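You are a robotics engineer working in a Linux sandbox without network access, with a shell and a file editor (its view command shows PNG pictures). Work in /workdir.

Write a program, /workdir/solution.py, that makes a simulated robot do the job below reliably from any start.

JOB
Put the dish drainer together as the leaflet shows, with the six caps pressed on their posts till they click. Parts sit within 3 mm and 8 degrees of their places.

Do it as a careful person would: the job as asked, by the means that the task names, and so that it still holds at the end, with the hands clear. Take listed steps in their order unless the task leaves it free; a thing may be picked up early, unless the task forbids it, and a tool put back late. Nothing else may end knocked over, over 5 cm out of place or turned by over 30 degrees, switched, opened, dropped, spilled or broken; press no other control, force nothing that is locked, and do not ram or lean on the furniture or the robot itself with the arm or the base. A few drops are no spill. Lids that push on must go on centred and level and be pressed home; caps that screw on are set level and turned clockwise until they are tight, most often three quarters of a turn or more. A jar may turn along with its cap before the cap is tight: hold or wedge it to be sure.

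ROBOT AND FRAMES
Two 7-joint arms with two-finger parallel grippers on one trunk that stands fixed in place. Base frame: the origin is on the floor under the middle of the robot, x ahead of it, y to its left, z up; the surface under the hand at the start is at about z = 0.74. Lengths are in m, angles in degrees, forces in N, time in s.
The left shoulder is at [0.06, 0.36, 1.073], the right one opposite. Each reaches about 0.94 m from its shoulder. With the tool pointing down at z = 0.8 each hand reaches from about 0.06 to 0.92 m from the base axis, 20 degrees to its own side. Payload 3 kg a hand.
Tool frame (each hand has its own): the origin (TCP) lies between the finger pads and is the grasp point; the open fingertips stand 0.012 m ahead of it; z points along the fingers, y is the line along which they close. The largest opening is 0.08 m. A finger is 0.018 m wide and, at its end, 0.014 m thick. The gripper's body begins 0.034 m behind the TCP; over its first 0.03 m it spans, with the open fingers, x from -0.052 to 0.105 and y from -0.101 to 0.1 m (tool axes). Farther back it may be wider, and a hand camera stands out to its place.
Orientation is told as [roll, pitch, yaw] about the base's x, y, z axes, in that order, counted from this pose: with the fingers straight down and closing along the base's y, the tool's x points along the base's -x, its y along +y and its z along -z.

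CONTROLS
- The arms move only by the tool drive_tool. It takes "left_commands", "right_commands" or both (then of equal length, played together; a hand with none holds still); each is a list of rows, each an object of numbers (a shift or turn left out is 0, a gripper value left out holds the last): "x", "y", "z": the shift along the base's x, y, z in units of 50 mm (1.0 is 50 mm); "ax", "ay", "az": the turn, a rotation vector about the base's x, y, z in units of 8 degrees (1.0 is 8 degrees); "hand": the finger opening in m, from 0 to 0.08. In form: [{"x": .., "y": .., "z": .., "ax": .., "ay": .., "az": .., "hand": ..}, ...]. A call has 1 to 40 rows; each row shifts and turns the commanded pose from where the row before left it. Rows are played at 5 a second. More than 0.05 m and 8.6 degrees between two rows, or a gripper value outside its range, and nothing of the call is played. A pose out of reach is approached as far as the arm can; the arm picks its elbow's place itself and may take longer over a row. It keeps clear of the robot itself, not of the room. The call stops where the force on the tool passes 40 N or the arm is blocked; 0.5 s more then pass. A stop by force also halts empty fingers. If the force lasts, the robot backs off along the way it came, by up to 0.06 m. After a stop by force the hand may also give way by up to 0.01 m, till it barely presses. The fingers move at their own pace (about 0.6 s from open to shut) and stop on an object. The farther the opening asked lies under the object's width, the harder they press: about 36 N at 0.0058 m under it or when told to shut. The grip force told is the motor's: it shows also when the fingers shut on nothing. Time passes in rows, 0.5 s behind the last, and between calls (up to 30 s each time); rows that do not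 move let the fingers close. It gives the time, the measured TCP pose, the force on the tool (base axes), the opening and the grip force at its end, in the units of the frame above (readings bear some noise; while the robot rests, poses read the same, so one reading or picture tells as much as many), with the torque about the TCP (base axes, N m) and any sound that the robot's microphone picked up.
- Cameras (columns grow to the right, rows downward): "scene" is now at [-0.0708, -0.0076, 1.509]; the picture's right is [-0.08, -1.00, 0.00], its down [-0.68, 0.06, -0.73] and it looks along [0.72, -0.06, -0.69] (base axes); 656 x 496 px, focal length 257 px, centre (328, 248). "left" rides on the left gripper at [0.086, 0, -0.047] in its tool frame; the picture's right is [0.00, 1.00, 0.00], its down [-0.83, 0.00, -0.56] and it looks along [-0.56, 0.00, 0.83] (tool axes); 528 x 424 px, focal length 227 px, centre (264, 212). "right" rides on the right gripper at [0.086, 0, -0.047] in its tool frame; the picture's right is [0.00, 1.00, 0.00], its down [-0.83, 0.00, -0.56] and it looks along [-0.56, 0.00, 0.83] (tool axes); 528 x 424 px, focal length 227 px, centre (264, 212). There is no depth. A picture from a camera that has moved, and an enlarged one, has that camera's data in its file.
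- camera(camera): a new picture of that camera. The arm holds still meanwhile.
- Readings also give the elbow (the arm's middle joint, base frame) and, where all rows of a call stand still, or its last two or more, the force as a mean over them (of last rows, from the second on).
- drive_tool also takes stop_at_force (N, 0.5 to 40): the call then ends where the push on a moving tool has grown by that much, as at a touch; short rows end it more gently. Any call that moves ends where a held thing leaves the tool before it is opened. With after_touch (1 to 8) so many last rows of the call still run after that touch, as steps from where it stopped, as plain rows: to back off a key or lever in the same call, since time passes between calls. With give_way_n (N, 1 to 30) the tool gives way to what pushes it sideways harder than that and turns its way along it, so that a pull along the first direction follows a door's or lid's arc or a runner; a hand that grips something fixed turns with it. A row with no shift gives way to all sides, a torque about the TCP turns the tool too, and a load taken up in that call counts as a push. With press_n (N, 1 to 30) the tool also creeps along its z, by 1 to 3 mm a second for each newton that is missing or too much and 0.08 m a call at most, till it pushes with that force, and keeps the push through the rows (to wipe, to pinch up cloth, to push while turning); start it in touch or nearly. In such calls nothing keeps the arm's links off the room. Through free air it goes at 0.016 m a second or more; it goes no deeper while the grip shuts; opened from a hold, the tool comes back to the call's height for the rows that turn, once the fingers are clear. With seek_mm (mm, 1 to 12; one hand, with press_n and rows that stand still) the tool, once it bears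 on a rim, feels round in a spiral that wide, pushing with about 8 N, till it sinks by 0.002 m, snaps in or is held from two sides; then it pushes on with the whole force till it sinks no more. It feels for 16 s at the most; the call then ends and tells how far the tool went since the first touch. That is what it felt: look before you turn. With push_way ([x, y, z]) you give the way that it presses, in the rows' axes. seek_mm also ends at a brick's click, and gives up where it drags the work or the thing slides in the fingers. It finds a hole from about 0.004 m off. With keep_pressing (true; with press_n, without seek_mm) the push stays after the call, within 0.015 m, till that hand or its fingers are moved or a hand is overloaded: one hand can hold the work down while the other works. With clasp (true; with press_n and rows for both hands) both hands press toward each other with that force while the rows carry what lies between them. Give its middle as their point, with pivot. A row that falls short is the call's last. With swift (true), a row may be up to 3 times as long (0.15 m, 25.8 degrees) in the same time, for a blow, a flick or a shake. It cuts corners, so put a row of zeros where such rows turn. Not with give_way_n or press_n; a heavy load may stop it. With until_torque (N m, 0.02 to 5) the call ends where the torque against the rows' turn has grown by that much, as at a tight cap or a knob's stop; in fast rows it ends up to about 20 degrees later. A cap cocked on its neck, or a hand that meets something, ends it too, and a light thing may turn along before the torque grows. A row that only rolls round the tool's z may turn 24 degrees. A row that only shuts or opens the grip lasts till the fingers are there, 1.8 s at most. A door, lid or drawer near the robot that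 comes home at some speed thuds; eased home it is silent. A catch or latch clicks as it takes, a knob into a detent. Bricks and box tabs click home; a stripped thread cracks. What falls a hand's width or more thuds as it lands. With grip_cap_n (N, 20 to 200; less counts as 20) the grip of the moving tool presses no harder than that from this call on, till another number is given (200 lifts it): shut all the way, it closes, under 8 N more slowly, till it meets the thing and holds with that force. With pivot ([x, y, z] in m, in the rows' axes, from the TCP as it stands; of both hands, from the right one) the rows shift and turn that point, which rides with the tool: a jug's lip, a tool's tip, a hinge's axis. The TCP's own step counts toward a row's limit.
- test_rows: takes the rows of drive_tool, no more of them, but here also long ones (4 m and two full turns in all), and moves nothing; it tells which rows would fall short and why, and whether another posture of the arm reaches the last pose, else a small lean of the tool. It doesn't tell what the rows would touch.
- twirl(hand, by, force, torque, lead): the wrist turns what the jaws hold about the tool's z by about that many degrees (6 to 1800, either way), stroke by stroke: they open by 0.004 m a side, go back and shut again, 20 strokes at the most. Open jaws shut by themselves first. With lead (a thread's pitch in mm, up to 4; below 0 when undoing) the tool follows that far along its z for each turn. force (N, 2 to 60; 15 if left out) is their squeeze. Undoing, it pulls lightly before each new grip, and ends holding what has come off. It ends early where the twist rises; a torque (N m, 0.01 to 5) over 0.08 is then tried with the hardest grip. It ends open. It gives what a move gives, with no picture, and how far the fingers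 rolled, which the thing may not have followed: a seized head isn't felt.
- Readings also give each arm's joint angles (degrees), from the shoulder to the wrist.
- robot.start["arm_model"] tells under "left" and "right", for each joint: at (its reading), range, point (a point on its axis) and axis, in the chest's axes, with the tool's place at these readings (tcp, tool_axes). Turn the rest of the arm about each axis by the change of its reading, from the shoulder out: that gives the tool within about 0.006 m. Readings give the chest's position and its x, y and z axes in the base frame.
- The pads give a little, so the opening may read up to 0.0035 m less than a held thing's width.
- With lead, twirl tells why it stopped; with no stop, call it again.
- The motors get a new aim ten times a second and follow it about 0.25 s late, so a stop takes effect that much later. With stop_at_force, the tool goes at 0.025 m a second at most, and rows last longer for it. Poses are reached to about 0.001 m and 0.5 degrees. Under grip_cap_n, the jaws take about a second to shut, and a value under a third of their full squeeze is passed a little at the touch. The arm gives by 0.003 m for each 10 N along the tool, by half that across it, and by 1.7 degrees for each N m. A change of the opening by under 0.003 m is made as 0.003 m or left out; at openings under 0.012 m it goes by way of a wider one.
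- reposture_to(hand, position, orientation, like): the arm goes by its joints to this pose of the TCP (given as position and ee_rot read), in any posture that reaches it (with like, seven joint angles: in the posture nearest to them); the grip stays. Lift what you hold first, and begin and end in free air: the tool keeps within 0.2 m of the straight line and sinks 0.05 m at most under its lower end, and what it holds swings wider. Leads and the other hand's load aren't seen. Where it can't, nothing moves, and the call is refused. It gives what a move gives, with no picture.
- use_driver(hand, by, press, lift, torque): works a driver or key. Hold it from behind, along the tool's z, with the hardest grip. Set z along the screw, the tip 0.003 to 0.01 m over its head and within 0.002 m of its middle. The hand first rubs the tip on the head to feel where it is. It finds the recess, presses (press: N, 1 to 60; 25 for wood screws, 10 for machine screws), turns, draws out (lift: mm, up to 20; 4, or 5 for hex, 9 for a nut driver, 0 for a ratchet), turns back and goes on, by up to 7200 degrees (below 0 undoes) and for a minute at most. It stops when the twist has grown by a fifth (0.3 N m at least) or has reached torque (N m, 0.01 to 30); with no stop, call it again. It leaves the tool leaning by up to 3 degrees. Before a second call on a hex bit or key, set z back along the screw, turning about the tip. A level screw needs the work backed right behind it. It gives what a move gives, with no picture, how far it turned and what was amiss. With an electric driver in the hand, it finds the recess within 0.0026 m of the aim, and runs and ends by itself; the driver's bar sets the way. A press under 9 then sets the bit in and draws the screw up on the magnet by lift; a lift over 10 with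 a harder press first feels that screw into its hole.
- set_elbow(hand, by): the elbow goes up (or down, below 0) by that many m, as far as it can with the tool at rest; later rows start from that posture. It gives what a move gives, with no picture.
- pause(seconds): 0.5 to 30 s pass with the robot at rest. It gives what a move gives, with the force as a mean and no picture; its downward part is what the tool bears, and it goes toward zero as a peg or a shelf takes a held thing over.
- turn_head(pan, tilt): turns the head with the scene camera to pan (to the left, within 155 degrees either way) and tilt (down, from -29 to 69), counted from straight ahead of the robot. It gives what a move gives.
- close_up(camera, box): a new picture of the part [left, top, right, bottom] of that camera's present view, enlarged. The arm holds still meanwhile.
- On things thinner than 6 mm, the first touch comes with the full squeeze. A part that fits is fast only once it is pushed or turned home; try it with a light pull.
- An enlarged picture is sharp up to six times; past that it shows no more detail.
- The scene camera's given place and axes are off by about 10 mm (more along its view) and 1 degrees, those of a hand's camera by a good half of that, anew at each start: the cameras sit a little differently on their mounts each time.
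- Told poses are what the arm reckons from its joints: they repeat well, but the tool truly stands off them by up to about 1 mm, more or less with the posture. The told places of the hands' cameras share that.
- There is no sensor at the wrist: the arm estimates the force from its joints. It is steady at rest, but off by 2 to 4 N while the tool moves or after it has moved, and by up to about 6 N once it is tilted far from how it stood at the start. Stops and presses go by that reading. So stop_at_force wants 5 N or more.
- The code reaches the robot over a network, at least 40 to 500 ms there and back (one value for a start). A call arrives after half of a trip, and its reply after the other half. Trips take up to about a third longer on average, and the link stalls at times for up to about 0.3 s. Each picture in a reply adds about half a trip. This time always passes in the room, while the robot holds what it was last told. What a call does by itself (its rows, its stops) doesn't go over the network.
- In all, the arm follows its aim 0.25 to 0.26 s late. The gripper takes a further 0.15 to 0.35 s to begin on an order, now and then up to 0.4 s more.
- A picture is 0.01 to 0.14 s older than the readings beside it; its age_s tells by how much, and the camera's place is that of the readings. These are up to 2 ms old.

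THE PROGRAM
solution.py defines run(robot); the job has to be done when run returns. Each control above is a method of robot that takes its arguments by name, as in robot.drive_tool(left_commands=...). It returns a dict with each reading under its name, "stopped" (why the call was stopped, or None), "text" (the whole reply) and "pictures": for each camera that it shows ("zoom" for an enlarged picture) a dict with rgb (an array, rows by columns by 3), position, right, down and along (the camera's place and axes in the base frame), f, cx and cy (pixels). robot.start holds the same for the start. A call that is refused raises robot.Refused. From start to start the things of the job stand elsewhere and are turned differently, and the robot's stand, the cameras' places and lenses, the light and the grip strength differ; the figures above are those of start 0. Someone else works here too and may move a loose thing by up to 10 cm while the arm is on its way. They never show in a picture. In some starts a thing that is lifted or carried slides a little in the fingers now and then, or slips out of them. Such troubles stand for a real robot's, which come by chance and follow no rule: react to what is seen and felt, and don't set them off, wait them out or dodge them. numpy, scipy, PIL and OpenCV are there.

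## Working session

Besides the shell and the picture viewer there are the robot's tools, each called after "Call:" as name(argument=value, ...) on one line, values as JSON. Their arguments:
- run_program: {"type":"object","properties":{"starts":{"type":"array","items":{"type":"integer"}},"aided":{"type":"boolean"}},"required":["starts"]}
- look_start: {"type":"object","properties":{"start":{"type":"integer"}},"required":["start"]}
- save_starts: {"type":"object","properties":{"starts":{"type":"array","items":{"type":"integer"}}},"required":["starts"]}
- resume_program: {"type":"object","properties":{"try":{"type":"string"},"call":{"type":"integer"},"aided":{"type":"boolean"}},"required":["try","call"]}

Start 0 reads:
clock: 0.0
left_position: [0.5093, 0.154, 1.0357]
left_ee_rot: [0.0, 0.0, 0.0]
left_ft_force: [0.0, 0.0, 0.0]
left_wrist_torque: [0.0, 0.0, 0.0]
left_width: 0.0801
left_finger_force: 0.0
left_joint angles: [19.5, -6.7, 5.1, 131.9, 0.7, 54.8, 24.1]
left_elbow: [0.099, 0.3381, 1.3961]
right_position: [0.6104, -0.2938, 1.0439]
right_ee_rot: [0.0, 0.0, 0.1]
right_ft_force: [0.0, 0.0, 0.0]
right_wrist_torque: [0.0, 0.0, 0.0]
right_width: 0.0801
right_finger_force: 0.0
right_joint angles: [4.9, 2.6, 2.0, 119.5, -0.2, 57.9, 6.9]
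right_elbow: [0.1559, -0.349, 1.385]
chest position: [-0.0, 0.0, 1.0732]
chest axes: [[1.0, 0.0004, 0.0], [-0.0004, 1.0, 0.0], [0.0, 0.0, 1.0]]
head pan, tilt: [-4.7, 43.4]
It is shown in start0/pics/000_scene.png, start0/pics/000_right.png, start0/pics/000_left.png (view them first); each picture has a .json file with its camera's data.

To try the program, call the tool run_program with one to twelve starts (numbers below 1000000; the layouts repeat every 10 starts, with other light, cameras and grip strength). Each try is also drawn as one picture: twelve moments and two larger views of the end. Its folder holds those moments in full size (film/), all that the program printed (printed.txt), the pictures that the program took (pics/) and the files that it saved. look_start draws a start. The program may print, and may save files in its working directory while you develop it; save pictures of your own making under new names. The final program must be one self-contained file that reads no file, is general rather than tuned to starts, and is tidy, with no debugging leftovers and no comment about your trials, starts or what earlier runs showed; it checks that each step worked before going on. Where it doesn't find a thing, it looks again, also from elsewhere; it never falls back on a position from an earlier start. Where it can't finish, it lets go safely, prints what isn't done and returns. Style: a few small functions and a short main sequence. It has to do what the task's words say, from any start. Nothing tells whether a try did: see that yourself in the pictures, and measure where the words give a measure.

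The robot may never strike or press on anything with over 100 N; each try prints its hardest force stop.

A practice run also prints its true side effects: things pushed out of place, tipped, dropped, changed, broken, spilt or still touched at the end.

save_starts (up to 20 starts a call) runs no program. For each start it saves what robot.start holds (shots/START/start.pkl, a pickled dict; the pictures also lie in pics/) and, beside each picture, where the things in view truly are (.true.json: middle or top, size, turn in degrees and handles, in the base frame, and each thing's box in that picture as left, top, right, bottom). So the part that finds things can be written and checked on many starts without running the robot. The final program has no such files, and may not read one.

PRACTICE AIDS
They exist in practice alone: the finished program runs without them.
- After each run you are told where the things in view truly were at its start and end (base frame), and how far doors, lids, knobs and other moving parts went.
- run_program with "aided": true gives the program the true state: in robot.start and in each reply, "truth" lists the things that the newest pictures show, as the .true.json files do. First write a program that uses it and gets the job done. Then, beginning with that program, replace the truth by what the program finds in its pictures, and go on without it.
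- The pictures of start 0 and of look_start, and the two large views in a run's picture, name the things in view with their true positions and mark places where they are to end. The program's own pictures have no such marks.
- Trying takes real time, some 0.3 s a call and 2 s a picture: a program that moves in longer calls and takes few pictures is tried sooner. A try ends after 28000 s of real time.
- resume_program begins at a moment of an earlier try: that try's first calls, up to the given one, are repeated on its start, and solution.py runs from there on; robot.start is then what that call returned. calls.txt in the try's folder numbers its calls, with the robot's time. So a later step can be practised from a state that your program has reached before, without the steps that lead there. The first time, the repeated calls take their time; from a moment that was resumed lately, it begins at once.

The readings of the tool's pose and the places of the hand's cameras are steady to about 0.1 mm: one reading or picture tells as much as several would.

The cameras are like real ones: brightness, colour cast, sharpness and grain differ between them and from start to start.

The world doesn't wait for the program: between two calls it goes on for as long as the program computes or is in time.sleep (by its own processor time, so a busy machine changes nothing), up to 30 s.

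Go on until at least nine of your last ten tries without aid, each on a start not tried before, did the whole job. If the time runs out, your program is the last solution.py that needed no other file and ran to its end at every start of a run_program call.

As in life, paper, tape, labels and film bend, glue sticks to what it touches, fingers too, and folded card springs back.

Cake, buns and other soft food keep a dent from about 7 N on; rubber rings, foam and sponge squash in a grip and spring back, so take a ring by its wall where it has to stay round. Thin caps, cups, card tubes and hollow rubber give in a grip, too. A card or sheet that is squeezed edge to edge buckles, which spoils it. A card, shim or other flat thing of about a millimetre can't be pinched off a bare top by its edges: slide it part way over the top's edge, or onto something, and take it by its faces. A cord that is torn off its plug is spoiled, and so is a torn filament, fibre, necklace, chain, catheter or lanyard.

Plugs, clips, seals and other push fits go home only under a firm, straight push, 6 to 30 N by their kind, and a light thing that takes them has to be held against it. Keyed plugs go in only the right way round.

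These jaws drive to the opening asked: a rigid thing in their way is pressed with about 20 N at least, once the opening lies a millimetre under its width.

```bash
cd /workdir; ls -laR . | head -50; cat start0/pics/*.json; nproc; free -g; python3 -c "import sys, cv2, scipy, numpy; print(sys.version, cv2.__version__, scipy.__version__, numpy.__version__)"
```

```text
.:
total 16
drwxr-xr-x  4 agent agent 4096 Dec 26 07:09 .
drwxr-xr-x 22 root  root  4096 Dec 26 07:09 ..
drwxr-xr-x  2 agent agent 4096 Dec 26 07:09 pics
drwxr-xr-x  3 agent agent 4096 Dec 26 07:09 start0

./pics:
total 8
drwxr-xr-x 2 agent agent 4096 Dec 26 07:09 .
drwxr-xr-x 4 agent agent 4096 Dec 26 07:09 ..

./start0:
total 12
drwxr-xr-x 3 agent agent 4096 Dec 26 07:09 .
drwxr-xr-x 4 agent agent 4096 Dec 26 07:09 ..
drwxr-xr-x 2 agent agent 4096 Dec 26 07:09 pics

./start0/pics:
total 1112
drwxr-xr-x 2 agent agent   4096 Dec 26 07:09 .
drwxr-xr-x 3 agent agent   4096 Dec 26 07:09 ..
-rw-r--r-- 1 agent agent    195 Jan  1  1970 000_left.json
-rw-r--r-- 1 agent agent 344490 Jan  1  1970 000_left.png
-rw-r--r-- 1 agent agent    193 Jan  1  1970 000_right.json
-rw-r--r-- 1 agent agent 311458 Jan  1  1970 000_right.png
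-rw-r--r-- 1 agent agent    199 Jan  1  1970 000_scene.json
-rw-r--r-- 1 agent agent 453811 Jan  1  1970 000_scene.png
{"position": [0.4228, 0.1531, 1.0842], "right": [-0.0005, 1.0, -0.0006], "down": [0.8265, 0.0007, 0.563], "along": [0.563, -0.0002, -0.8265], "f": 226.8, "cx": 264.0, "cy": 212.0, "age_s": 0.088}{"position": [0.524, -0.2936, 1.0922], "right": [-0.0016, 1.0, -0.0011], "down": [0.8265, 0.002, 0.5629], "along": [0.5629, -0.0, -0.8265], "f": 226.8, "cx": 264.0, "cy": 212.0, "age_s": 0.097}{"position": [-0.0708, -0.0076, 1.509], "right": [-0.0809, -0.9967, 0.0], "down": [-0.6847, 0.0556, -0.7267], "along": [0.7243, -0.0588, -0.687], "f": 256.7, "cx": 328.0, "cy": 248.0, "age_s": 0.094}2
               total        used        free      shared  buff/cache   available
Mem:               3           0           3           0           0           3
Swap:              0           0           0
3.13.15 (main, Aug  5 2026, 12:25:43) [GCC 15.3.0] 4.12.0 1.16.1 2.3.5
```

View /workdir/start0/pics/000_scene.png

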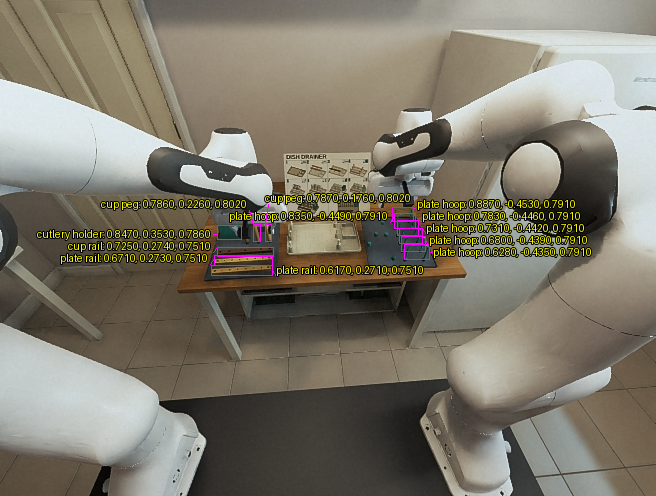

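View /workdir/start0/pics/000_left.png

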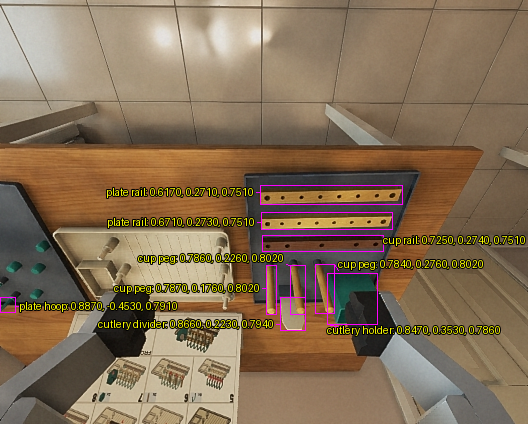

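View /workdir/start0/pics/000_right.png

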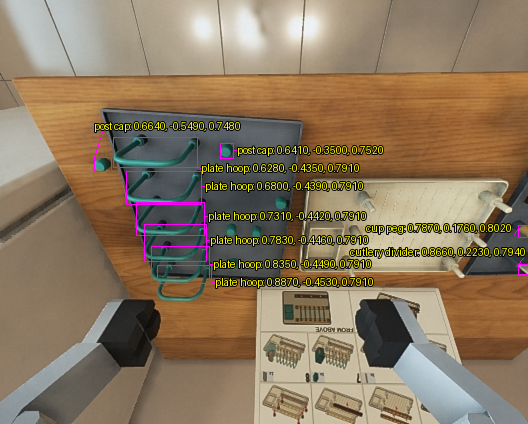

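Call:
save_starts(starts=[0,1,2,3,4,5,6,7,8,9,10,11,12,13,14,15,16,17,18,19])

```text
shots/0: start.pkl, pics/000_scene.true.json, pics/000_right.true.json, pics/000_left.true.json
shots/1: start.pkl, pics/000_scene.true.json, pics/000_right.true.json, pics/000_left.true.json
shots/2: start.pkl, pics/000_scene.true.json, pics/000_right.true.json, pics/000_left.true.json
shots/3: start.pkl, pics/000_scene.true.json, pics/000_right.true.json, pics/000_left.true.json
shots/4: start.pkl, pics/000_scene.true.json, pics/000_right.true.json, pics/000_left.true.json
shots/5: start.pkl, pics/000_scene.true.json, pics/000_right.true.json, pics/000_left.true.json
shots/6: start.pkl, pics/000_scene.true.json, pics/000_right.true.json, pics/000_left.true.json
shots/7: start.pkl, pics/000_scene.true.json, pics/000_right.true.json, pics/000_left.true.json
shots/8: start.pkl, pics/000_scene.true.json, pics/000_right.true.json, pics/000_left.true.json
shots/9: start.pkl, pics/000_scene.true.json, pics/000_right.true.json, pics/000_left.true.json
shots/10: start.pkl, pics/000_scene.true.json, pics/000_right.true.json, pics/000_left.true.json
shots/11: start.pkl, pics/000_scene.true.json, pics/000_right.true.json, pics/000_left.true.json
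shots/12: start.pkl, pics/000_scene.true.json, pics/000_right.true.json, pics/000_left.true.json
shots/13: start.pkl, pics/000_scene.true.json, pics/000_right.true.json, pics/000_left.true.json
shots/14: start.pkl, pics/000_scene.true.json, pics/000_right.true.json, pics/000_left.true.json
shots/15: start.pkl, pics/000_scene.true.json, pics/000_right.true.json, pics/000_left.true.json
shots/16: start.pkl, pics/000_scene.true.json, pics/000_right.true.json, pics/000_left.true.json
shots/17: start.pkl, pics/000_scene.true.json, pics/000_right.true.json, pics/000_left.true.json
shots/18: start.pkl, pics/000_scene.true.json, pics/000_right.true.json, pics/000_left.true.json
shots/19: start.pkl, pics/000_scene.true.json, pics/000_right.true.json, pics/000_left.true.json
```

Call:
look_start(start=1)

```text
clock: 0.0
left_position: [0.5654, 0.1202, 1.0725]
left_ee_rot: [0.0, 0.0, 0.1]
left_ft_force: [0.0, 0.0, 0.0]
left_wrist_torque: [0.0, 0.0, 0.0]
left_width: 0.08
left_finger_force: 0.1
left_joint angles: [21.0, 2.0, 4.5, 115.9, -0.2, 62.1, 25.6]
left_elbow: [0.145, 0.3209, 1.3858]
right_position: [0.5601, -0.415, 1.0349]
right_ee_rot: [0.0, 0.0, 0.0]
right_ft_force: [0.0, 0.0, 0.0]
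right_wrist_torque: [0.0, 0.0, 0.0]
right_width: 0.08
right_finger_force: 0.1
right_joint angles: [-7.7, -5.2, 1.3, 130.3, 0.1, 54.9, -6.5]
right_elbow: [0.1129, -0.3649, 1.3952]
chest position: [-0.0001, 0.0001, 1.073]
chest axes: [[1.0, 0.0004, 0.0], [-0.0004, 1.0, 0.0], [0.0, 0.0, 1.0]]
head pan, tilt: [-4.8, 43.5]
pictures: runs/002_start1/pics/000_scene.png, runs/002_start1/pics/000_right.png, runs/002_start1/pics/000_left.png
```

```bash
cd /workdir; ls shots/0 shots/0/pics; python3 -c "
import json
for c in ['scene','left','right']:
    d=json.load(open(f'shots/0/pics/000_{c}.true.json'))
    print(c, type(d))
    for t in (d if isinstance(d,list) else d.items()): print('  ',t)
"
python3 -c "
import pickle
d=pickle.load(open('shots/0/start.pkl','rb'))
for k,v in d.items():
    if k=='pictures':
        for c,p in v.items(): print(c,{a:(b if a!='rgb' else b.shape) for a,b in p.items()})
    else: print(k,':',v)
"
```

```text
shots/0:
pics
start.pkl

shots/0/pics:
000_left.json
000_left.png
000_left.true.json
000_right.json
000_right.png
000_right.true.json
000_scene.json
000_scene.png
000_scene.true.json
scene <class 'dict'>
   ('time_s', 0.0)
   ('things', [{'name': 'plate rail', 'centre': [0.617, 0.271, 0.751], 'size': [0.23, 0.022, 0.014], 'yaw': -88.0, 'tilt': 0, 'foot_top_z': [0.744, 0.758], 'box': [211, 265, 272, 275]}, {'name': 'plate rail', 'centre': [0.671, 0.273, 0.751], 'size': [0.23, 0.022, 0.014], 'yaw': -88.0, 'tilt': 0, 'foot_top_z': [0.744, 0.758], 'box': [214, 255, 272, 265]}, {'name': 'cup rail', 'centre': [0.725, 0.274, 0.751], 'size': [0.23, 0.022, 0.014], 'yaw': -88.0, 'tilt': 0, 'foot_top_z': [0.744, 0.758], 'box': [217, 247, 273, 256]}, {'name': 'plate hoop', 'centre': [0.628, -0.435, 0.791], 'size': [0.09, 0.012, 0.092], 'yaw': -94.0, 'tilt':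 0, 'foot_top_z': [0.745, 0.837], 'box': [404, 244, 429, 259]}, {'name': 'plate hoop', 'centre': [0.68, -0.439, 0.791], 'size': [0.09, 0.012, 0.092], 'yaw': -94.0, 'tilt': 0, 'foot_top_z': [0.745, 0.837], 'box': [401, 236, 425, 251]}, {'name': 'plate hoop', 'centre': [0.731, -0.442, 0.791], 'size': [0.09, 0.012, 0.092], 'yaw': -94.0, 'tilt': 0, 'foot_top_z': [0.745, 0.837], 'box': [399, 228, 422, 243]}, {'name': 'plate hoop', 'centre': [0.783, -0.446, 0.791], 'size': [0.09, 0.012, 0.092], 'yaw': -94.0, 'tilt': 0, 'foot_top_z': [0.745, 0.837], 'box': [397, 220, 418, 235]}, {'name': 'plate hoop', 'centre': [0.835, -0.449, 0.791], 'size': [0.09, 0.012, 0.092], 'yaw': -94.0, 'tilt': 0, 'foot_top_z': [0.745, 0.837], 'box': [394, 213, 415, 228]}, {'name': 'plate hoop', 'centre': [0.887, -0.453, 0.791], 'size': [0.09, 0.012, 0.092], 'yaw': -94.0, 'tilt': 0, 'foot_top_z': [0.745, 0.837], 'box': [392, 207, 413, 221]}, {'name': 'cup peg', 'centre': [0.784, 0.276, 0.802], 'size': [0.015, 0.015, 0.113], 'yaw': -88.0, 'tilt': 0, 'foot_top_z': [0.745, 0.858]}, {'name': 'cup peg', 'centre': [0.786, 0.226, 0.802], 'size': [0.015, 0.015, 0.113], 'yaw': -88.0, 'tilt': 0, 'foot_top_z': [0.745, 0.858], 'box': [253, 224, 260, 241]}, {'name': 'cup peg', 'centre': [0.787, 0.176, 0.802], 'size': [0.015, 0.015, 0.113], 'yaw': -88.0, 'tilt': 0, 'foot_top_z': [0.745, 0.858], 'box': [265, 224, 271, 241]}, {'name': 'cutlery holder', 'centre': [0.847, 0.353, 0.786], 'size': [0.054, 0.088, 0.085], 'yaw': 2.0, 'tilt': 0, 'foot_top_z': [0.744, 0.829], 'box': [217, 225, 241, 239]}, {'name': 'cutlery divider', 'centre': [0.866, 0.223, 0.794], 'size': [0.046, 0.004, 0.101], 'yaw': -88.0, 'tilt': 0, 'foot_top_z': [0.744, 0.845]}, {'name': 'post cap', 'centre': [0.664, -0.549, 0.748], 'size': [0.018, 0.018,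 0.016], 'yaw': 86.0, 'tilt': 0, 'foot_top_z': [0.74, 0.756]}, {'name': 'post cap', 'centre': [0.641, -0.35, 0.752], 'size': [0.018, 0.018, 0.016], 'yaw': 78.0, 'tilt': 0, 'foot_top_z': [0.744, 0.76]}])
left <class 'dict'>
   ('time_s', 0.0)
   ('things', [{'name': 'plate rail', 'centre': [0.617, 0.271, 0.751], 'size': [0.23, 0.022, 0.014], 'yaw': -88.0, 'tilt': 0, 'foot_top_z': [0.744, 0.758], 'box': [260, 185, 402, 204]}, {'name': 'plate rail', 'centre': [0.671, 0.273, 0.751], 'size': [0.23, 0.022, 0.014], 'yaw': -88.0, 'tilt': 0, 'foot_top_z': [0.744, 0.758], 'box': [261, 212, 392, 229]}, {'name': 'cup rail', 'centre': [0.725, 0.274, 0.751], 'size': [0.23, 0.022, 0.014], 'yaw': -88.0, 'tilt': 0, 'foot_top_z': [0.744, 0.758], 'box': [262, 235, 383, 251]}, {'name': 'plate hoop', 'centre': [0.628, -0.435, 0.791], 'size': [0.09, 0.012, 0.092], 'yaw': -94.0, 'tilt': 0, 'foot_top_z': [0.745, 0.837]}, {'name': 'plate hoop', 'centre': [0.68, -0.439, 0.791], 'size': [0.09, 0.012, 0.092], 'yaw': -94.0, 'tilt': 0, 'foot_top_z': [0.745, 0.837]}, {'name': 'plate hoop', 'centre': [0.731, -0.442, 0.791], 'size': [0.09, 0.012, 0.092], 'yaw': -94.0, 'tilt': 0, 'foot_top_z': [0.745, 0.837]}, {'name': 'plate hoop', 'centre': [0.783, -0.446, 0.791], 'size': [0.09, 0.012, 0.092], 'yaw': -94.0, 'tilt': 0, 'foot_top_z': [0.745, 0.837]}, {'name': 'plate hoop', 'centre': [0.835, -0.449, 0.791], 'size': [0.09, 0.012, 0.092], 'yaw': -94.0, 'tilt': 0, 'foot_top_z': [0.745, 0.837]}, {'name': 'plate hoop', 'centre': [0.887, -0.453, 0.791], 'size': [0.09, 0.012, 0.092], 'yaw': -94.0, 'tilt': 0, 'foot_top_z': [0.745, 0.837], 'box': [0, 297, 15, 312]}, {'name': 'cup peg', 'centre': [0.784, 0.276, 0.802], 'size': [0.015, 0.015, 0.113], 'yaw': -88.0, 'tilt': 0, 'foot_top_z': [0.745, 0.858], 'box': [315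, 264, 334, 313]}, {'name': 'cup peg', 'centre': [0.786, 0.226, 0.802], 'size': [0.015, 0.015, 0.113], 'yaw': -88.0, 'tilt': 0, 'foot_top_z': [0.745, 0.858], 'box': [290, 265, 305, 314]}, {'name': 'cup peg', 'centre': [0.787, 0.176, 0.802], 'size': [0.015, 0.015, 0.113], 'yaw': -88.0, 'tilt': 0, 'foot_top_z': [0.745, 0.858], 'box': [266, 265, 276, 314]}, {'name': 'cutlery holder', 'centre': [0.847, 0.353, 0.786], 'size': [0.054, 0.088, 0.085], 'yaw': 2.0, 'tilt': 0, 'foot_top_z': [0.744, 0.829], 'box': [327, 273, 377, 324]}, {'name': 'cutlery divider', 'centre': [0.866, 0.223, 0.794], 'size': [0.046, 0.004, 0.101], 'yaw': -88.0, 'tilt': 0, 'foot_top_z': [0.744, 0.845], 'box': [280, 297, 305, 330]}, {'name': 'post cap', 'centre': [0.664, -0.549, 0.748], 'size': [0.018, 0.018, 0.016], 'yaw': 86.0, 'tilt': 0, 'foot_top_z': [0.74, 0.756]}, {'name': 'post cap', 'centre': [0.641, -0.35, 0.752], 'size': [0.018, 0.018, 0.016], 'yaw': 78.0, 'tilt': 0, 'foot_top_z': [0.744, 0.76]}])
right <class 'dict'>
   ('time_s', 0.0)
   ('things', [{'name': 'plate rail', 'centre': [0.617, 0.271, 0.751], 'size': [0.23, 0.022, 0.014], 'yaw': -88.0, 'tilt': 0, 'foot_top_z': [0.744, 0.758]}, {'name': 'plate rail', 'centre': [0.671, 0.273, 0.751], 'size': [0.23, 0.022, 0.014], 'yaw': -88.0, 'tilt': 0, 'foot_top_z': [0.744, 0.758]}, {'name': 'cup rail', 'centre': [0.725, 0.274, 0.751], 'size': [0.23, 0.022, 0.014], 'yaw': -88.0, 'tilt': 0, 'foot_top_z': [0.744, 0.758]}, {'name': 'plate hoop', 'centre': [0.628, -0.435, 0.791], 'size': [0.09, 0.012, 0.092], 'yaw': -94.0, 'tilt': 0, 'foot_top_z': [0.745, 0.837], 'box': [113, 137, 197, 167]}, {'name': 'plate hoop', 'centre': [0.68, -0.439, 0.791], 'size': [0.09, 0.012, 0.092], 'yaw': -94.0, 'tilt': 0, 'foot_top_z': [0.745, 0.837], 'box': [126, 171, 201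, 204]}, {'name': 'plate hoop', 'centre': [0.731, -0.442, 0.791], 'size': [0.09, 0.012, 0.092], 'yaw': -94.0, 'tilt': 0, 'foot_top_z': [0.745, 0.837], 'box': [136, 202, 204, 235]}, {'name': 'plate hoop', 'centre': [0.783, -0.446, 0.791], 'size': [0.09, 0.012, 0.092], 'yaw': -94.0, 'tilt': 0, 'foot_top_z': [0.745, 0.837], 'box': [144, 224, 206, 261]}, {'name': 'plate hoop', 'centre': [0.835, -0.449, 0.791], 'size': [0.09, 0.012, 0.092], 'yaw': -94.0, 'tilt': 0, 'foot_top_z': [0.745, 0.837], 'box': [151, 246, 209, 283]}, {'name': 'plate hoop', 'centre': [0.887, -0.453, 0.791], 'size': [0.09, 0.012, 0.092], 'yaw': -94.0, 'tilt': 0, 'foot_top_z': [0.745, 0.837], 'box': [157, 265, 211, 301]}, {'name': 'cup peg', 'centre': [0.784, 0.276, 0.802], 'size': [0.015, 0.015, 0.113], 'yaw': -88.0, 'tilt': 0, 'foot_top_z': [0.745, 0.858]}, {'name': 'cup peg', 'centre': [0.786, 0.226, 0.802], 'size': [0.015, 0.015, 0.113], 'yaw': -88.0, 'tilt': 0, 'foot_top_z': [0.745, 0.858]}, {'name': 'cup peg', 'centre': [0.787, 0.176, 0.802], 'size': [0.015, 0.015, 0.113], 'yaw': -88.0, 'tilt': 0, 'foot_top_z': [0.745, 0.858], 'box': [518, 225, 528, 237]}, {'name': 'cutlery holder', 'centre': [0.847, 0.353, 0.786], 'size': [0.054, 0.088, 0.085], 'yaw': 2.0, 'tilt': 0, 'foot_top_z': [0.744, 0.829]}, {'name': 'cutlery divider', 'centre': [0.866, 0.223, 0.794], 'size': [0.046, 0.004, 0.101], 'yaw': -88.0, 'tilt': 0, 'foot_top_z': [0.744, 0.845], 'box': [518, 264, 528, 274]}, {'name': 'post cap', 'centre': [0.664, -0.549, 0.748], 'size': [0.018, 0.018, 0.016], 'yaw': 86.0, 'tilt': 0, 'foot_top_z': [0.74, 0.756], 'box': [94, 157, 111, 171]}, {'name': 'post cap', 'centre': [0.641, -0.35, 0.752], 'size': [0.018, 0.018, 0.016], 'yaw': 78.0, 'tilt': 0, 'foot_top_z': [0.744, 0.76], 'box': [220, 143, 233, 158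]}])
stopped : None
text : clock: 0.0
left_position: [0.5093, 0.154, 1.0357]
left_ee_rot: [0.0, 0.0, 0.0]
left_ft_force: [0.0, 0.0, 0.0]
left_wrist_torque: [0.0, 0.0, 0.0]
left_width: 0.0801
left_finger_force: 0.0
left_joint angles: [19.5, -6.7, 5.1, 131.9, 0.7, 54.8, 24.1]
left_elbow: [0.099, 0.3381, 1.3961]
right_position: [0.6104, -0.2938, 1.0439]
right_ee_rot: [0.0, 0.0, 0.1]
right_ft_force: [0.0, 0.0, 0.0]
right_wrist_torque: [0.0, 0.0, 0.0]
right_width: 0.0801
right_finger_force: 0.0
right_joint angles: [4.9, 2.6, 2.0, 119.5, -0.2, 57.9, 6.9]
right_elbow: [0.1559, -0.349, 1.385]
chest position: [-0.0, 0.0, 1.0732]
chest axes: [[1.0, 0.0004, 0.0], [-0.0004, 1.0, 0.0], [0.0, 0.0, 1.0]]
head pan, tilt: [-4.7, 43.4]
clock : 0.0
left_position : [0.5093, 0.154, 1.0357]
left_ee_rot : [0.0, 0.0, 0.0]
left_ft_force : [0.0, 0.0, 0.0]
left_wrist_torque : [0.0, 0.0, 0.0]
left_width : 0.0801
left_finger_force : 0.0
left_joint angles : [19.5, -6.7, 5.1, 131.9, 0.7, 54.8, 24.1]
left_elbow : [0.099, 0.3381, 1.3961]
right_position : [0.6104, -0.2938, 1.0439]
right_ee_rot : [0.0, 0.0, 0.1]
right_ft_force : [0.0, 0.0, 0.0]
right_wrist_torque : [0.0, 0.0, 0.0]
right_width : 0.0801
right_finger_force : 0.0
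right_joint angles : [4.9, 2.6, 2.0, 119.5, -0.2, 57.9, 6.9]
right_elbow : [0.1559, -0.349, 1.385]
chest position : [-0.0, 0.0, 1.0732]
chest axes : [[1.0, 0.0004, 0.0], [-0.0004, 1.0, 0.0], [0.0, 0.0, 1.0]]
head pan, tilt : [-4.7, 43.4]
scene {'position': array([-0.0708, -0.0076,  1.509 ]), 'right': array([-0.0809, -0.9967,  0.    ]), 'down': array([-0.6847,  0.0556, -0.7267]), 'along': array([ 0.7243, -0.0588, -0.687 ]), 'f': 256.7, 'cx': 328.0, 'cy': 248.0, 'age_s': 0.094, 'rgb': (496, 656, 3)}
right {'position': array([ 0.524 , -0.2936,  1.0922]), 'right': array([-0.0016,  1.    , -0.0011]), 'down': array([0.8265, 0.002 , 0.5629]), 'along': array([ 0.5629, -0.    , -0.8265]), 'f': 226.8, 'cx': 264.0, 'cy': 212.0, 'age_s': 0.097, 'rgb': (424, 528, 3)}
left {'position': array([0.4228, 0.1531, 1.0842]), 'right': array([-5.e-04,  1.e+00, -6.e-04]), 'down': array([8.265e-01, 7.000e-04, 5.630e-01]), 'along': array([ 5.630e-01, -2.000e-04, -8.265e-01]), 'f': 226.8, 'cx': 264.0, 'cy': 212.0, 'age_s': 0.088, 'rgb': (424, 528, 3)}
arm_model : {'left': {'at': [19.48, -6.74, 5.08, 131.87, 0.74, 54.82, 24.13], 'range': [[-164.0, 164.0], [-99.0, 99.0], [-164.0, 164.0], [6.0, 174.0], [-164.0, 164.0], [-33.0, 179.0], [-209.0, 119.0]], 'point': [[0.06, 0.36, 0.0], [0.06, 0.36, 0.0], [0.025, 0.3724, 0.3138], [0.0995, 0.3383, 0.3235], [0.429, 0.1897, 0.1698], [0.429, 0.1897, 0.1698], [0.5094, 0.1537, 0.0629]], 'axis': [[0.0, 0.0, -1.0], [0.3334, 0.9428, 0.0], [0.1107, -0.0391, -0.9931], [0.4151, 0.9097, 0.0104], [-0.7463, 0.334, 0.5757], [0.4084, 0.9128, -0.0001], [-0.0004, 0.0003, 1.0]], 'slides': [False, False, False, False, False, False, False], 'tcp': [0.5095, 0.1537, -0.0371], 'tool_axes': [[-1.0, -0.0004, -0.0004], [-0.0004, 1.0, -0.0003], [0.0004, -0.0003, -1.0]]}, 'right': {'at':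 [4.87, 2.6, 2.01, 119.46, -0.16, 57.92, 6.86], 'range': [[-164.0, 164.0], [-99.0, 99.0], [-164.0, 164.0], [6.0, 174.0], [-164.0, 164.0], [-33.0, 179.0], [-209.0, 119.0]], 'point': [[0.06, -0.36, 0.0], [0.06, -0.36, 0.0], [0.0743, -0.3588, 0.3157], [0.1561, -0.3489, 0.3119], [0.5226, -0.3045, 0.178], [0.5226, -0.3045, 0.178], [0.61, -0.2939, 0.071]], 'axis': [[0.0, 0.0, 1.0], [-0.0848, 0.9964, 0.0], [0.0452, 0.0038, 0.999], [-0.1197, 0.9928, 0.0016], [0.8413, 0.1023, -0.5309], [-0.1212, 0.9926, -0.0008], [0.0004, -0.0007, -1.0]], 'slides': [False, False, False, False, False, False, False], 'tcp': [0.6101, -0.294, -0.029], 'tool_axes': [[-1.0, -0.0017, -0.0004], [-0.0017, 1.0, -0.0007], [0.0004, -0.0007, -1.0]]}}
```

View /workdir/runs/002_start1/pics/000_scene.png

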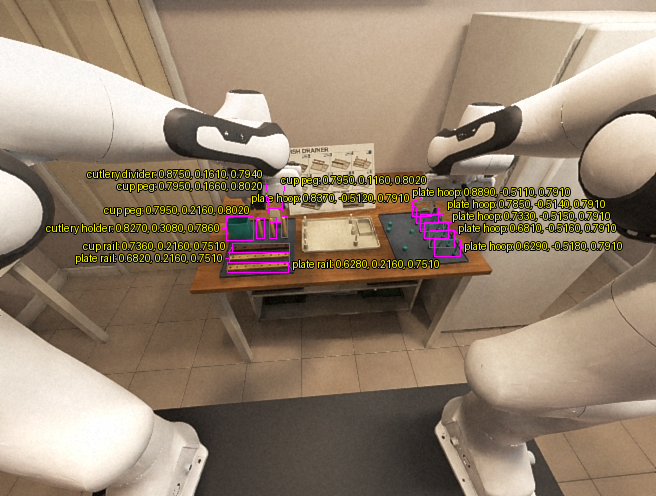

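```bash
cd /workdir; python3 -c "
import json
for s in range(10):
    print('start',s)
    seen={}
    for c in ['scene','left','right']:
        d=json.load(open(f'shots/{s}/pics/000_{c}.true.json'))
        for t in d['things']: seen[(t['name'],tuple(t['centre']))]=t
    for k,t in sorted(seen.items()): print('   ',t['name'],t['centre'],t['size'],t['yaw'],t['tilt'],t['foot_top_z'], [x for x in t if x not in ('name','centre','size','yaw','tilt','foot_top_z','box')])
" | head -120
python3 -c "
import pickle,cv2,numpy as np
ims=[]
for s in range(10):
    d=pickle.load(open(f'shots/{s}/start.pkl','rb'))
    im=d['pictures']['scene']['rgb'][130:310,170:490,::-1]
    ims.append(cv2.resize(im,None,fx=2,fy=2,interpolation=cv2.INTER_CUBIC))
ims+= [ims[0]*0]*2
cv2.imwrite('pics/all_scene.png',np.vstack([np.hstack(ims[i*3:i*3+3]) for i in range(4)]))
"
cat > solution.py <<'E'
import numpy as np
def run(robot):
    r=robot.close_up(camera='scene',box=[275,140,385,223])
    print(r['text'])
    print({k:v for k,v in r['pictures']['zoom'].items() if k!='rgb'}, r['pictures']['zoom']['rgb'].shape)
    r=robot.drive_tool(left_commands=[{'y':1.0}]*3+[{}]*2,right_commands=[{'y':0.8}]*5)
    print(r['text'], r['pictures'].keys())
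    r=robot.close_up(camera='right',box=[180,250,380,424])
    print({k:v for k,v in r['pictures']['zoom'].items() if k!='rgb'}, r['pictures']['zoom']['rgb'].shape)
    r=robot.drive_tool(right_commands=[{'ay':-1.0}]*5)
    print(r['text'])
    r=robot.close_up(camera='right',box=[164,130,364,290])
    r=robot.close_up(camera='right',box=[164,230,364,390])
E
```

```text
start 0
    cup peg [0.784, 0.276, 0.802] [0.015, 0.015, 0.113] -88.0 0 [0.745, 0.858] []
    cup peg [0.786, 0.226, 0.802] [0.015, 0.015, 0.113] -88.0 0 [0.745, 0.858] []
    cup peg [0.787, 0.176, 0.802] [0.015, 0.015, 0.113] -88.0 0 [0.745, 0.858] []
    cup rail [0.725, 0.274, 0.751] [0.23, 0.022, 0.014] -88.0 0 [0.744, 0.758] []
    cutlery divider [0.866, 0.223, 0.794] [0.046, 0.004, 0.101] -88.0 0 [0.744, 0.845] []
    cutlery holder [0.847, 0.353, 0.786] [0.054, 0.088, 0.085] 2.0 0 [0.744, 0.829] []
    plate hoop [0.628, -0.435, 0.791] [0.09, 0.012, 0.092] -94.0 0 [0.745, 0.837] []
    plate hoop [0.68, -0.439, 0.791] [0.09, 0.012, 0.092] -94.0 0 [0.745, 0.837] []
    plate hoop [0.731, -0.442, 0.791] [0.09, 0.012, 0.092] -94.0 0 [0.745, 0.837] []
    plate hoop [0.783, -0.446, 0.791] [0.09, 0.012, 0.092] -94.0 0 [0.745, 0.837] []
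    plate hoop [0.835, -0.449, 0.791] [0.09, 0.012, 0.092] -94.0 0 [0.745, 0.837] []
    plate hoop [0.887, -0.453, 0.791] [0.09, 0.012, 0.092] -94.0 0 [0.745, 0.837] []
    plate rail [0.617, 0.271, 0.751] [0.23, 0.022, 0.014] -88.0 0 [0.744, 0.758] []
    plate rail [0.671, 0.273, 0.751] [0.23, 0.022, 0.014] -88.0 0 [0.744, 0.758] []
    post cap [0.641, -0.35, 0.752] [0.018, 0.018, 0.016] 78.0 0 [0.744, 0.76] []
    post cap [0.664, -0.549, 0.748] [0.018, 0.018, 0.016] 86.0 0 [0.74, 0.756] []
start 1
    cup peg [0.795, 0.116, 0.802] [0.015, 0.015, 0.113] -90.0 0 [0.745, 0.858] []
    cup peg [0.795, 0.166, 0.802] [0.015, 0.015, 0.113] -90.0 0 [0.745, 0.858] []
    cup peg [0.795, 0.216, 0.802] [0.015, 0.015, 0.113] -90.0 0 [0.745, 0.858] []
    cup rail [0.736, 0.216, 0.751] [0.23, 0.022, 0.014] -90.0 0 [0.744, 0.758] []
    cutlery divider [0.875, 0.161, 0.794] [0.046, 0.004, 0.101] -90.0 0 [0.744, 0.845] []
    cutlery holder [0.827, 0.308, 0.786] [0.054, 0.088, 0.085] -178.0 0 [0.744, 0.829] []
    plate hoop [0.629, -0.518, 0.791] [0.09, 0.012, 0.092] -88.0 0 [0.745, 0.837] []
    plate hoop [0.681, -0.516, 0.791] [0.09, 0.012, 0.092] -88.0 0 [0.745, 0.837] []
    plate hoop [0.733, -0.515, 0.791] [0.09, 0.012, 0.092] -88.0 0 [0.745, 0.837] []
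    plate hoop [0.785, -0.514, 0.791] [0.09, 0.012, 0.092] -88.0 0 [0.745, 0.837] []
    plate hoop [0.837, -0.512, 0.791] [0.09, 0.012, 0.092] -88.0 0 [0.745, 0.837] []
    plate hoop [0.889, -0.511, 0.791] [0.09, 0.012, 0.092] -88.0 0 [0.745, 0.837] []
    plate rail [0.628, 0.216, 0.751] [0.23, 0.022, 0.014] -90.0 0 [0.744, 0.758] []
    plate rail [0.682, 0.216, 0.751] [0.23, 0.022, 0.014] -90.0 0 [0.744, 0.758] []
    post cap [0.605, -0.291, 0.748] [0.018, 0.018, 0.016] -151.0 0 [0.74, 0.756] []
    post cap [0.678, -0.372, 0.752] [0.018, 0.018, 0.016] -114.0 0 [0.744, 0.76] []
start 2
    cup peg [0.812, 0.227, 0.802] [0.015, 0.015, 0.113] -90.0 0 [0.745, 0.858] []
    cup peg [0.812, 0.277, 0.802] [0.015, 0.015, 0.113] -90.0 0 [0.745, 0.858] []
    cup peg [0.812, 0.327, 0.802] [0.015, 0.015, 0.113] -90.0 0 [0.745, 0.858] []
    cup rail [0.753, 0.327, 0.751] [0.23, 0.022, 0.014] -90.0 0 [0.744, 0.758] []
    cutlery divider [0.892, 0.271, 0.794] [0.046, 0.004, 0.101] -90.0 0 [0.744, 0.845] []
    cutlery holder [0.857, 0.409, 0.786] [0.054, 0.088, 0.085] 99.0 0 [0.744, 0.829] []
    plate hoop [0.63, -0.396, 0.791] [0.09, 0.012, 0.092] -90.0 0 [0.745, 0.837] []
    plate hoop [0.682, -0.396, 0.791] [0.09, 0.012, 0.092] -90.0 0 [0.745, 0.837] []
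    plate hoop [0.734, -0.396, 0.791] [0.09, 0.012, 0.092] -90.0 0 [0.745, 0.837] []
    plate hoop [0.786, -0.396, 0.791] [0.09, 0.012, 0.092] -90.0 0 [0.745, 0.837] []
    plate hoop [0.838, -0.396, 0.791] [0.09, 0.012, 0.092] -90.0 0 [0.745, 0.837] []
    plate hoop [0.89, -0.396, 0.791] [0.09, 0.012, 0.092] -90.0 0 [0.745, 0.837] []
    plate rail [0.645, 0.328, 0.751] [0.23, 0.022, 0.014] -90.0 0 [0.744, 0.758] []
    plate rail [0.699, 0.328, 0.751] [0.23, 0.022, 0.014] -90.0 0 [0.744, 0.758] []
    post cap [0.632, -0.266, 0.752] [0.018, 0.018, 0.016] 103.0 0 [0.744, 0.76] []
    post cap [0.667, -0.279, 0.752] [0.018, 0.018, 0.016] 59.0 0 [0.744, 0.76] []
start 3
    cup peg [0.783, 0.36, 0.802] [0.015, 0.015, 0.113] -89.0 0 [0.745, 0.858] []
    cup peg [0.784, 0.26, 0.802] [0.015, 0.015, 0.113] -89.0 0 [0.745, 0.858] []
    cup peg [0.784, 0.31, 0.802] [0.015, 0.015, 0.113] -89.0 0 [0.745, 0.858] []
    cup rail [0.724, 0.359, 0.751] [0.23, 0.022, 0.014] -89.0 0 [0.744, 0.758] []
    cutlery divider [0.864, 0.305, 0.794] [0.046, 0.004, 0.101] -89.0 0 [0.744, 0.845] []
    cutlery holder [0.849, 0.419, 0.786] [0.054, 0.088, 0.085] -177.0 0 [0.744, 0.829] []
    plate hoop [0.629, -0.36, 0.791] [0.09, 0.012, 0.092] -96.0 0 [0.745, 0.837] []
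    plate hoop [0.681, -0.365, 0.791] [0.09, 0.012, 0.092] -96.0 0 [0.745, 0.837] []
    plate hoop [0.732, -0.371, 0.791] [0.09, 0.012, 0.092] -96.0 0 [0.745, 0.837] []
    plate hoop [0.784, -0.376, 0.791] [0.09, 0.012, 0.092] -96.0 0 [0.745, 0.837] []
    plate hoop [0.836, -0.382, 0.791] [0.09, 0.012, 0.092] -96.0 0 [0.745, 0.837] []
    plate hoop [0.887, -0.387, 0.791] [0.09, 0.012, 0.092] -96.0 0 [0.745, 0.837] []
    plate rail [0.616, 0.358, 0.751] [0.23, 0.022, 0.014] -89.0 0 [0.744, 0.758] []
    plate rail [0.67, 0.359, 0.751] [0.23, 0.022, 0.014] -89.0 0 [0.744, 0.758] []
    post cap [0.644, -0.223, 0.752] [0.018, 0.018, 0.016] 89.0 0 [0.744, 0.76] []
    post cap [0.709, -0.257, 0.752] [0.018, 0.018, 0.016] -68.0 0 [0.744, 0.76] []
start 4
    cup peg [0.811, 0.17, 0.802] [0.015, 0.015, 0.113] -91.0 0 [0.745, 0.858] []
    cup peg [0.812, 0.22, 0.802] [0.015, 0.015, 0.113] -91.0 0 [0.745, 0.858] []
    cup peg [0.813, 0.27, 0.802] [0.015, 0.015, 0.113] -91.0 0 [0.745, 0.858] []
    cup rail [0.754, 0.272, 0.751] [0.23, 0.022, 0.014] -91.0 0 [0.744, 0.758] []
    cutlery divider [0.892, 0.214, 0.794] [0.046, 0.004, 0.101] -91.0 0 [0.744, 0.845] []
    cutlery holder [0.883, 0.362, 0.786] [0.054, 0.088, 0.085] -77.0 0 [0.744, 0.829] []
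    plate hoop [0.63, -0.446, 0.791] [0.09, 0.012, 0.092] -90.0 0 [0.745, 0.837] []
    plate hoop [0.682, -0.446, 0.791] [0.09, 0.012, 0.092] -90.0 0 [0.745, 0.837] []
    plate hoop [0.734, -0.446, 0.791] [0.09, 0.012, 0.092] -90.0 0 [0.745, 0.837] []
    plate hoop [0.786, -0.446, 0.791] [0.09, 0.012, 0.092] -90.0 0 [0.745, 0.837] []
    plate hoop [0.838, -0.446, 0.791] [0.09, 0.012, 0.092] -90.0 0 [0.745, 0.837] []
    plate hoop [0.89, -0.446, 0.791] [0.09, 0.012, 0.092] -90.0 0 [0.745, 0.837] []
    plate rail [0.646, 0.274, 0.751] [0.23, 0.022, 0.014] -91.0 0 [0.744, 0.758] []
    plate rail [0.7, 0.273, 0.751] [0.23, 0.022, 0.014] -91.0 0 [0.744, 0.758] []
    post cap [0.637, -0.307, 0.752] [0.018, 0.018, 0.016] 85.0 0 [0.744, 0.76] []
    post cap [0.657, -0.56, 0.748] [0.018, 0.018, 0.016] -63.0 0 [0.74, 0.756] []
start 5
    cup peg [0.788, 0.317, 0.802] [0.015, 0.015, 0.113] -93.0 0 [0.745, 0.858] []
    cup peg [0.79, 0.367, 0.802] [0.015, 0.015, 0.113] -93.0 0 [0.745, 0.858] []
    cup peg [0.793, 0.417, 0.802] [0.015, 0.015, 0.113] -93.0 0 [0.745, 0.858] []
    cup rail [0.734, 0.42, 0.751] [0.23, 0.022, 0.014] -93.0 0 [0.744, 0.758] []
    cutlery divider [0.87, 0.358, 0.794] [0.046, 0.004, 0.101] -93.0 0 [0.744, 0.845] []
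    cutlery holder [0.857, 0.504, 0.786] [0.054, 0.088, 0.085] -125.0 0 [0.744, 0.829] []
    plate hoop [0.635, -0.287, 0.791] [0.09, 0.012, 0.092] -92.0 0 [0.745, 0.837] []
    plate hoop [0.687, -0.289, 0.791] [0.09, 0.012, 0.092] -92.0 0 [0.745, 0.837] []
    plate hoop [0.739, -0.292, 0.791] [0.09, 0.012, 0.092] -92.0 0 [0.745, 0.837] []
    plate hoop [0.791, -0.294, 0.791] [0.09, 0.012, 0.092] -92.0 0 [0.745, 0.837] []
    plate hoop [0.843, -0.296, 0.791] [0.09, 0.012, 0.092] -92.0 0 [0.745, 0.837] []
    plate hoop [0.895, -0.298, 0.791] [0.09, 0.012, 0.092] -92.0 0 [0.745, 0.837] []
    plate rail [0.626, 0.426, 0.751] [0.23, 0.022, 0.014] -93.0 0 [0.744, 0.758] []
    plate rail [0.68, 0.423, 0.751] [0.23, 0.022, 0.014] -93.0 0 [0.744, 0.758] []
    post cap [0.616, -0.182, 0.752] [0.018, 0.018, 0.016] -3.0 0 [0.744, 0.76] []
    post cap [0.699, -0.147, 0.752] [0.018, 0.018, 0.016] 59.0 0 [0.744, 0.76] []
start 6
    cup peg [0.795, 0.216, 0.802] [0.015, 0.015, 0.113] -90.0 0 [0.745, 0.858] []
    cup peg [0.795, 0.266, 0.802] [0.015, 0.015, 0.113] -90.0 0 [0.745, 0.858] []
    cup peg [0.795, 0.316, 0.802] [0.015, 0.015, 0.113] -90.0 0 [0.745, 0.858] []
    cup rail [0.736, 0.316, 0.751] [0.23, 0.022, 0.014] -90.0 0 [0.744, 0.758] []
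    cutlery divider [0.875, 0.261, 0.794] [0.046, 0.004, 0.101] -90.0 0 [0.744, 0.845] []
    cutlery holder [0.831, 0.382, 0.786] [0.054, 0.088, 0.085] -95.0 0 [0.744, 0.829] []
    plate hoop [0.639, -0.4, 0.791] [0.09, 0.012, 0.092] -92.0 0 [0.745, 0.837] []
    plate hoop [0.691, -0.401, 0.791] [0.09, 0.012, 0.092] -92.0 0 [0.745, 0.837] []
    plate hoop [0.743, -0.403, 0.791] [0.09, 0.012, 0.092] -92.0 0 [0.745, 0.837] []
    plate hoop [0.795, -0.404, 0.791] [0.09, 0.012, 0.092] -92.0 0 [0.745, 0.837] []
    plate hoop [0.847, -0.406, 0.791] [0.09, 0.012, 0.092] -92.0 0 [0.745, 0.837] []
    plate hoop [0.899, -0.407, 0.791] [0.09, 0.012, 0.092] -92.0 0 [0.745, 0.837] []
    plate rail [0.628, 0.316, 0.751] [0.23, 0.022, 0.014] -90.0 0 [0.744, 0.758] []
    plate rail [0.682, 0.316, 0.751] [0.23, 0.022, 0.014] -90.0 0 [0.744, 0.758] []
    post cap [0.61, -0.429, 0.752] [0.018, 0.018, 0.016] 86.0 0 [0.744, 0.76] []
    post cap [0.65, -0.286, 0.752] [0.018, 0.018, 0.016] 157.0 0 [0.744, 0.76] []
start 7
```

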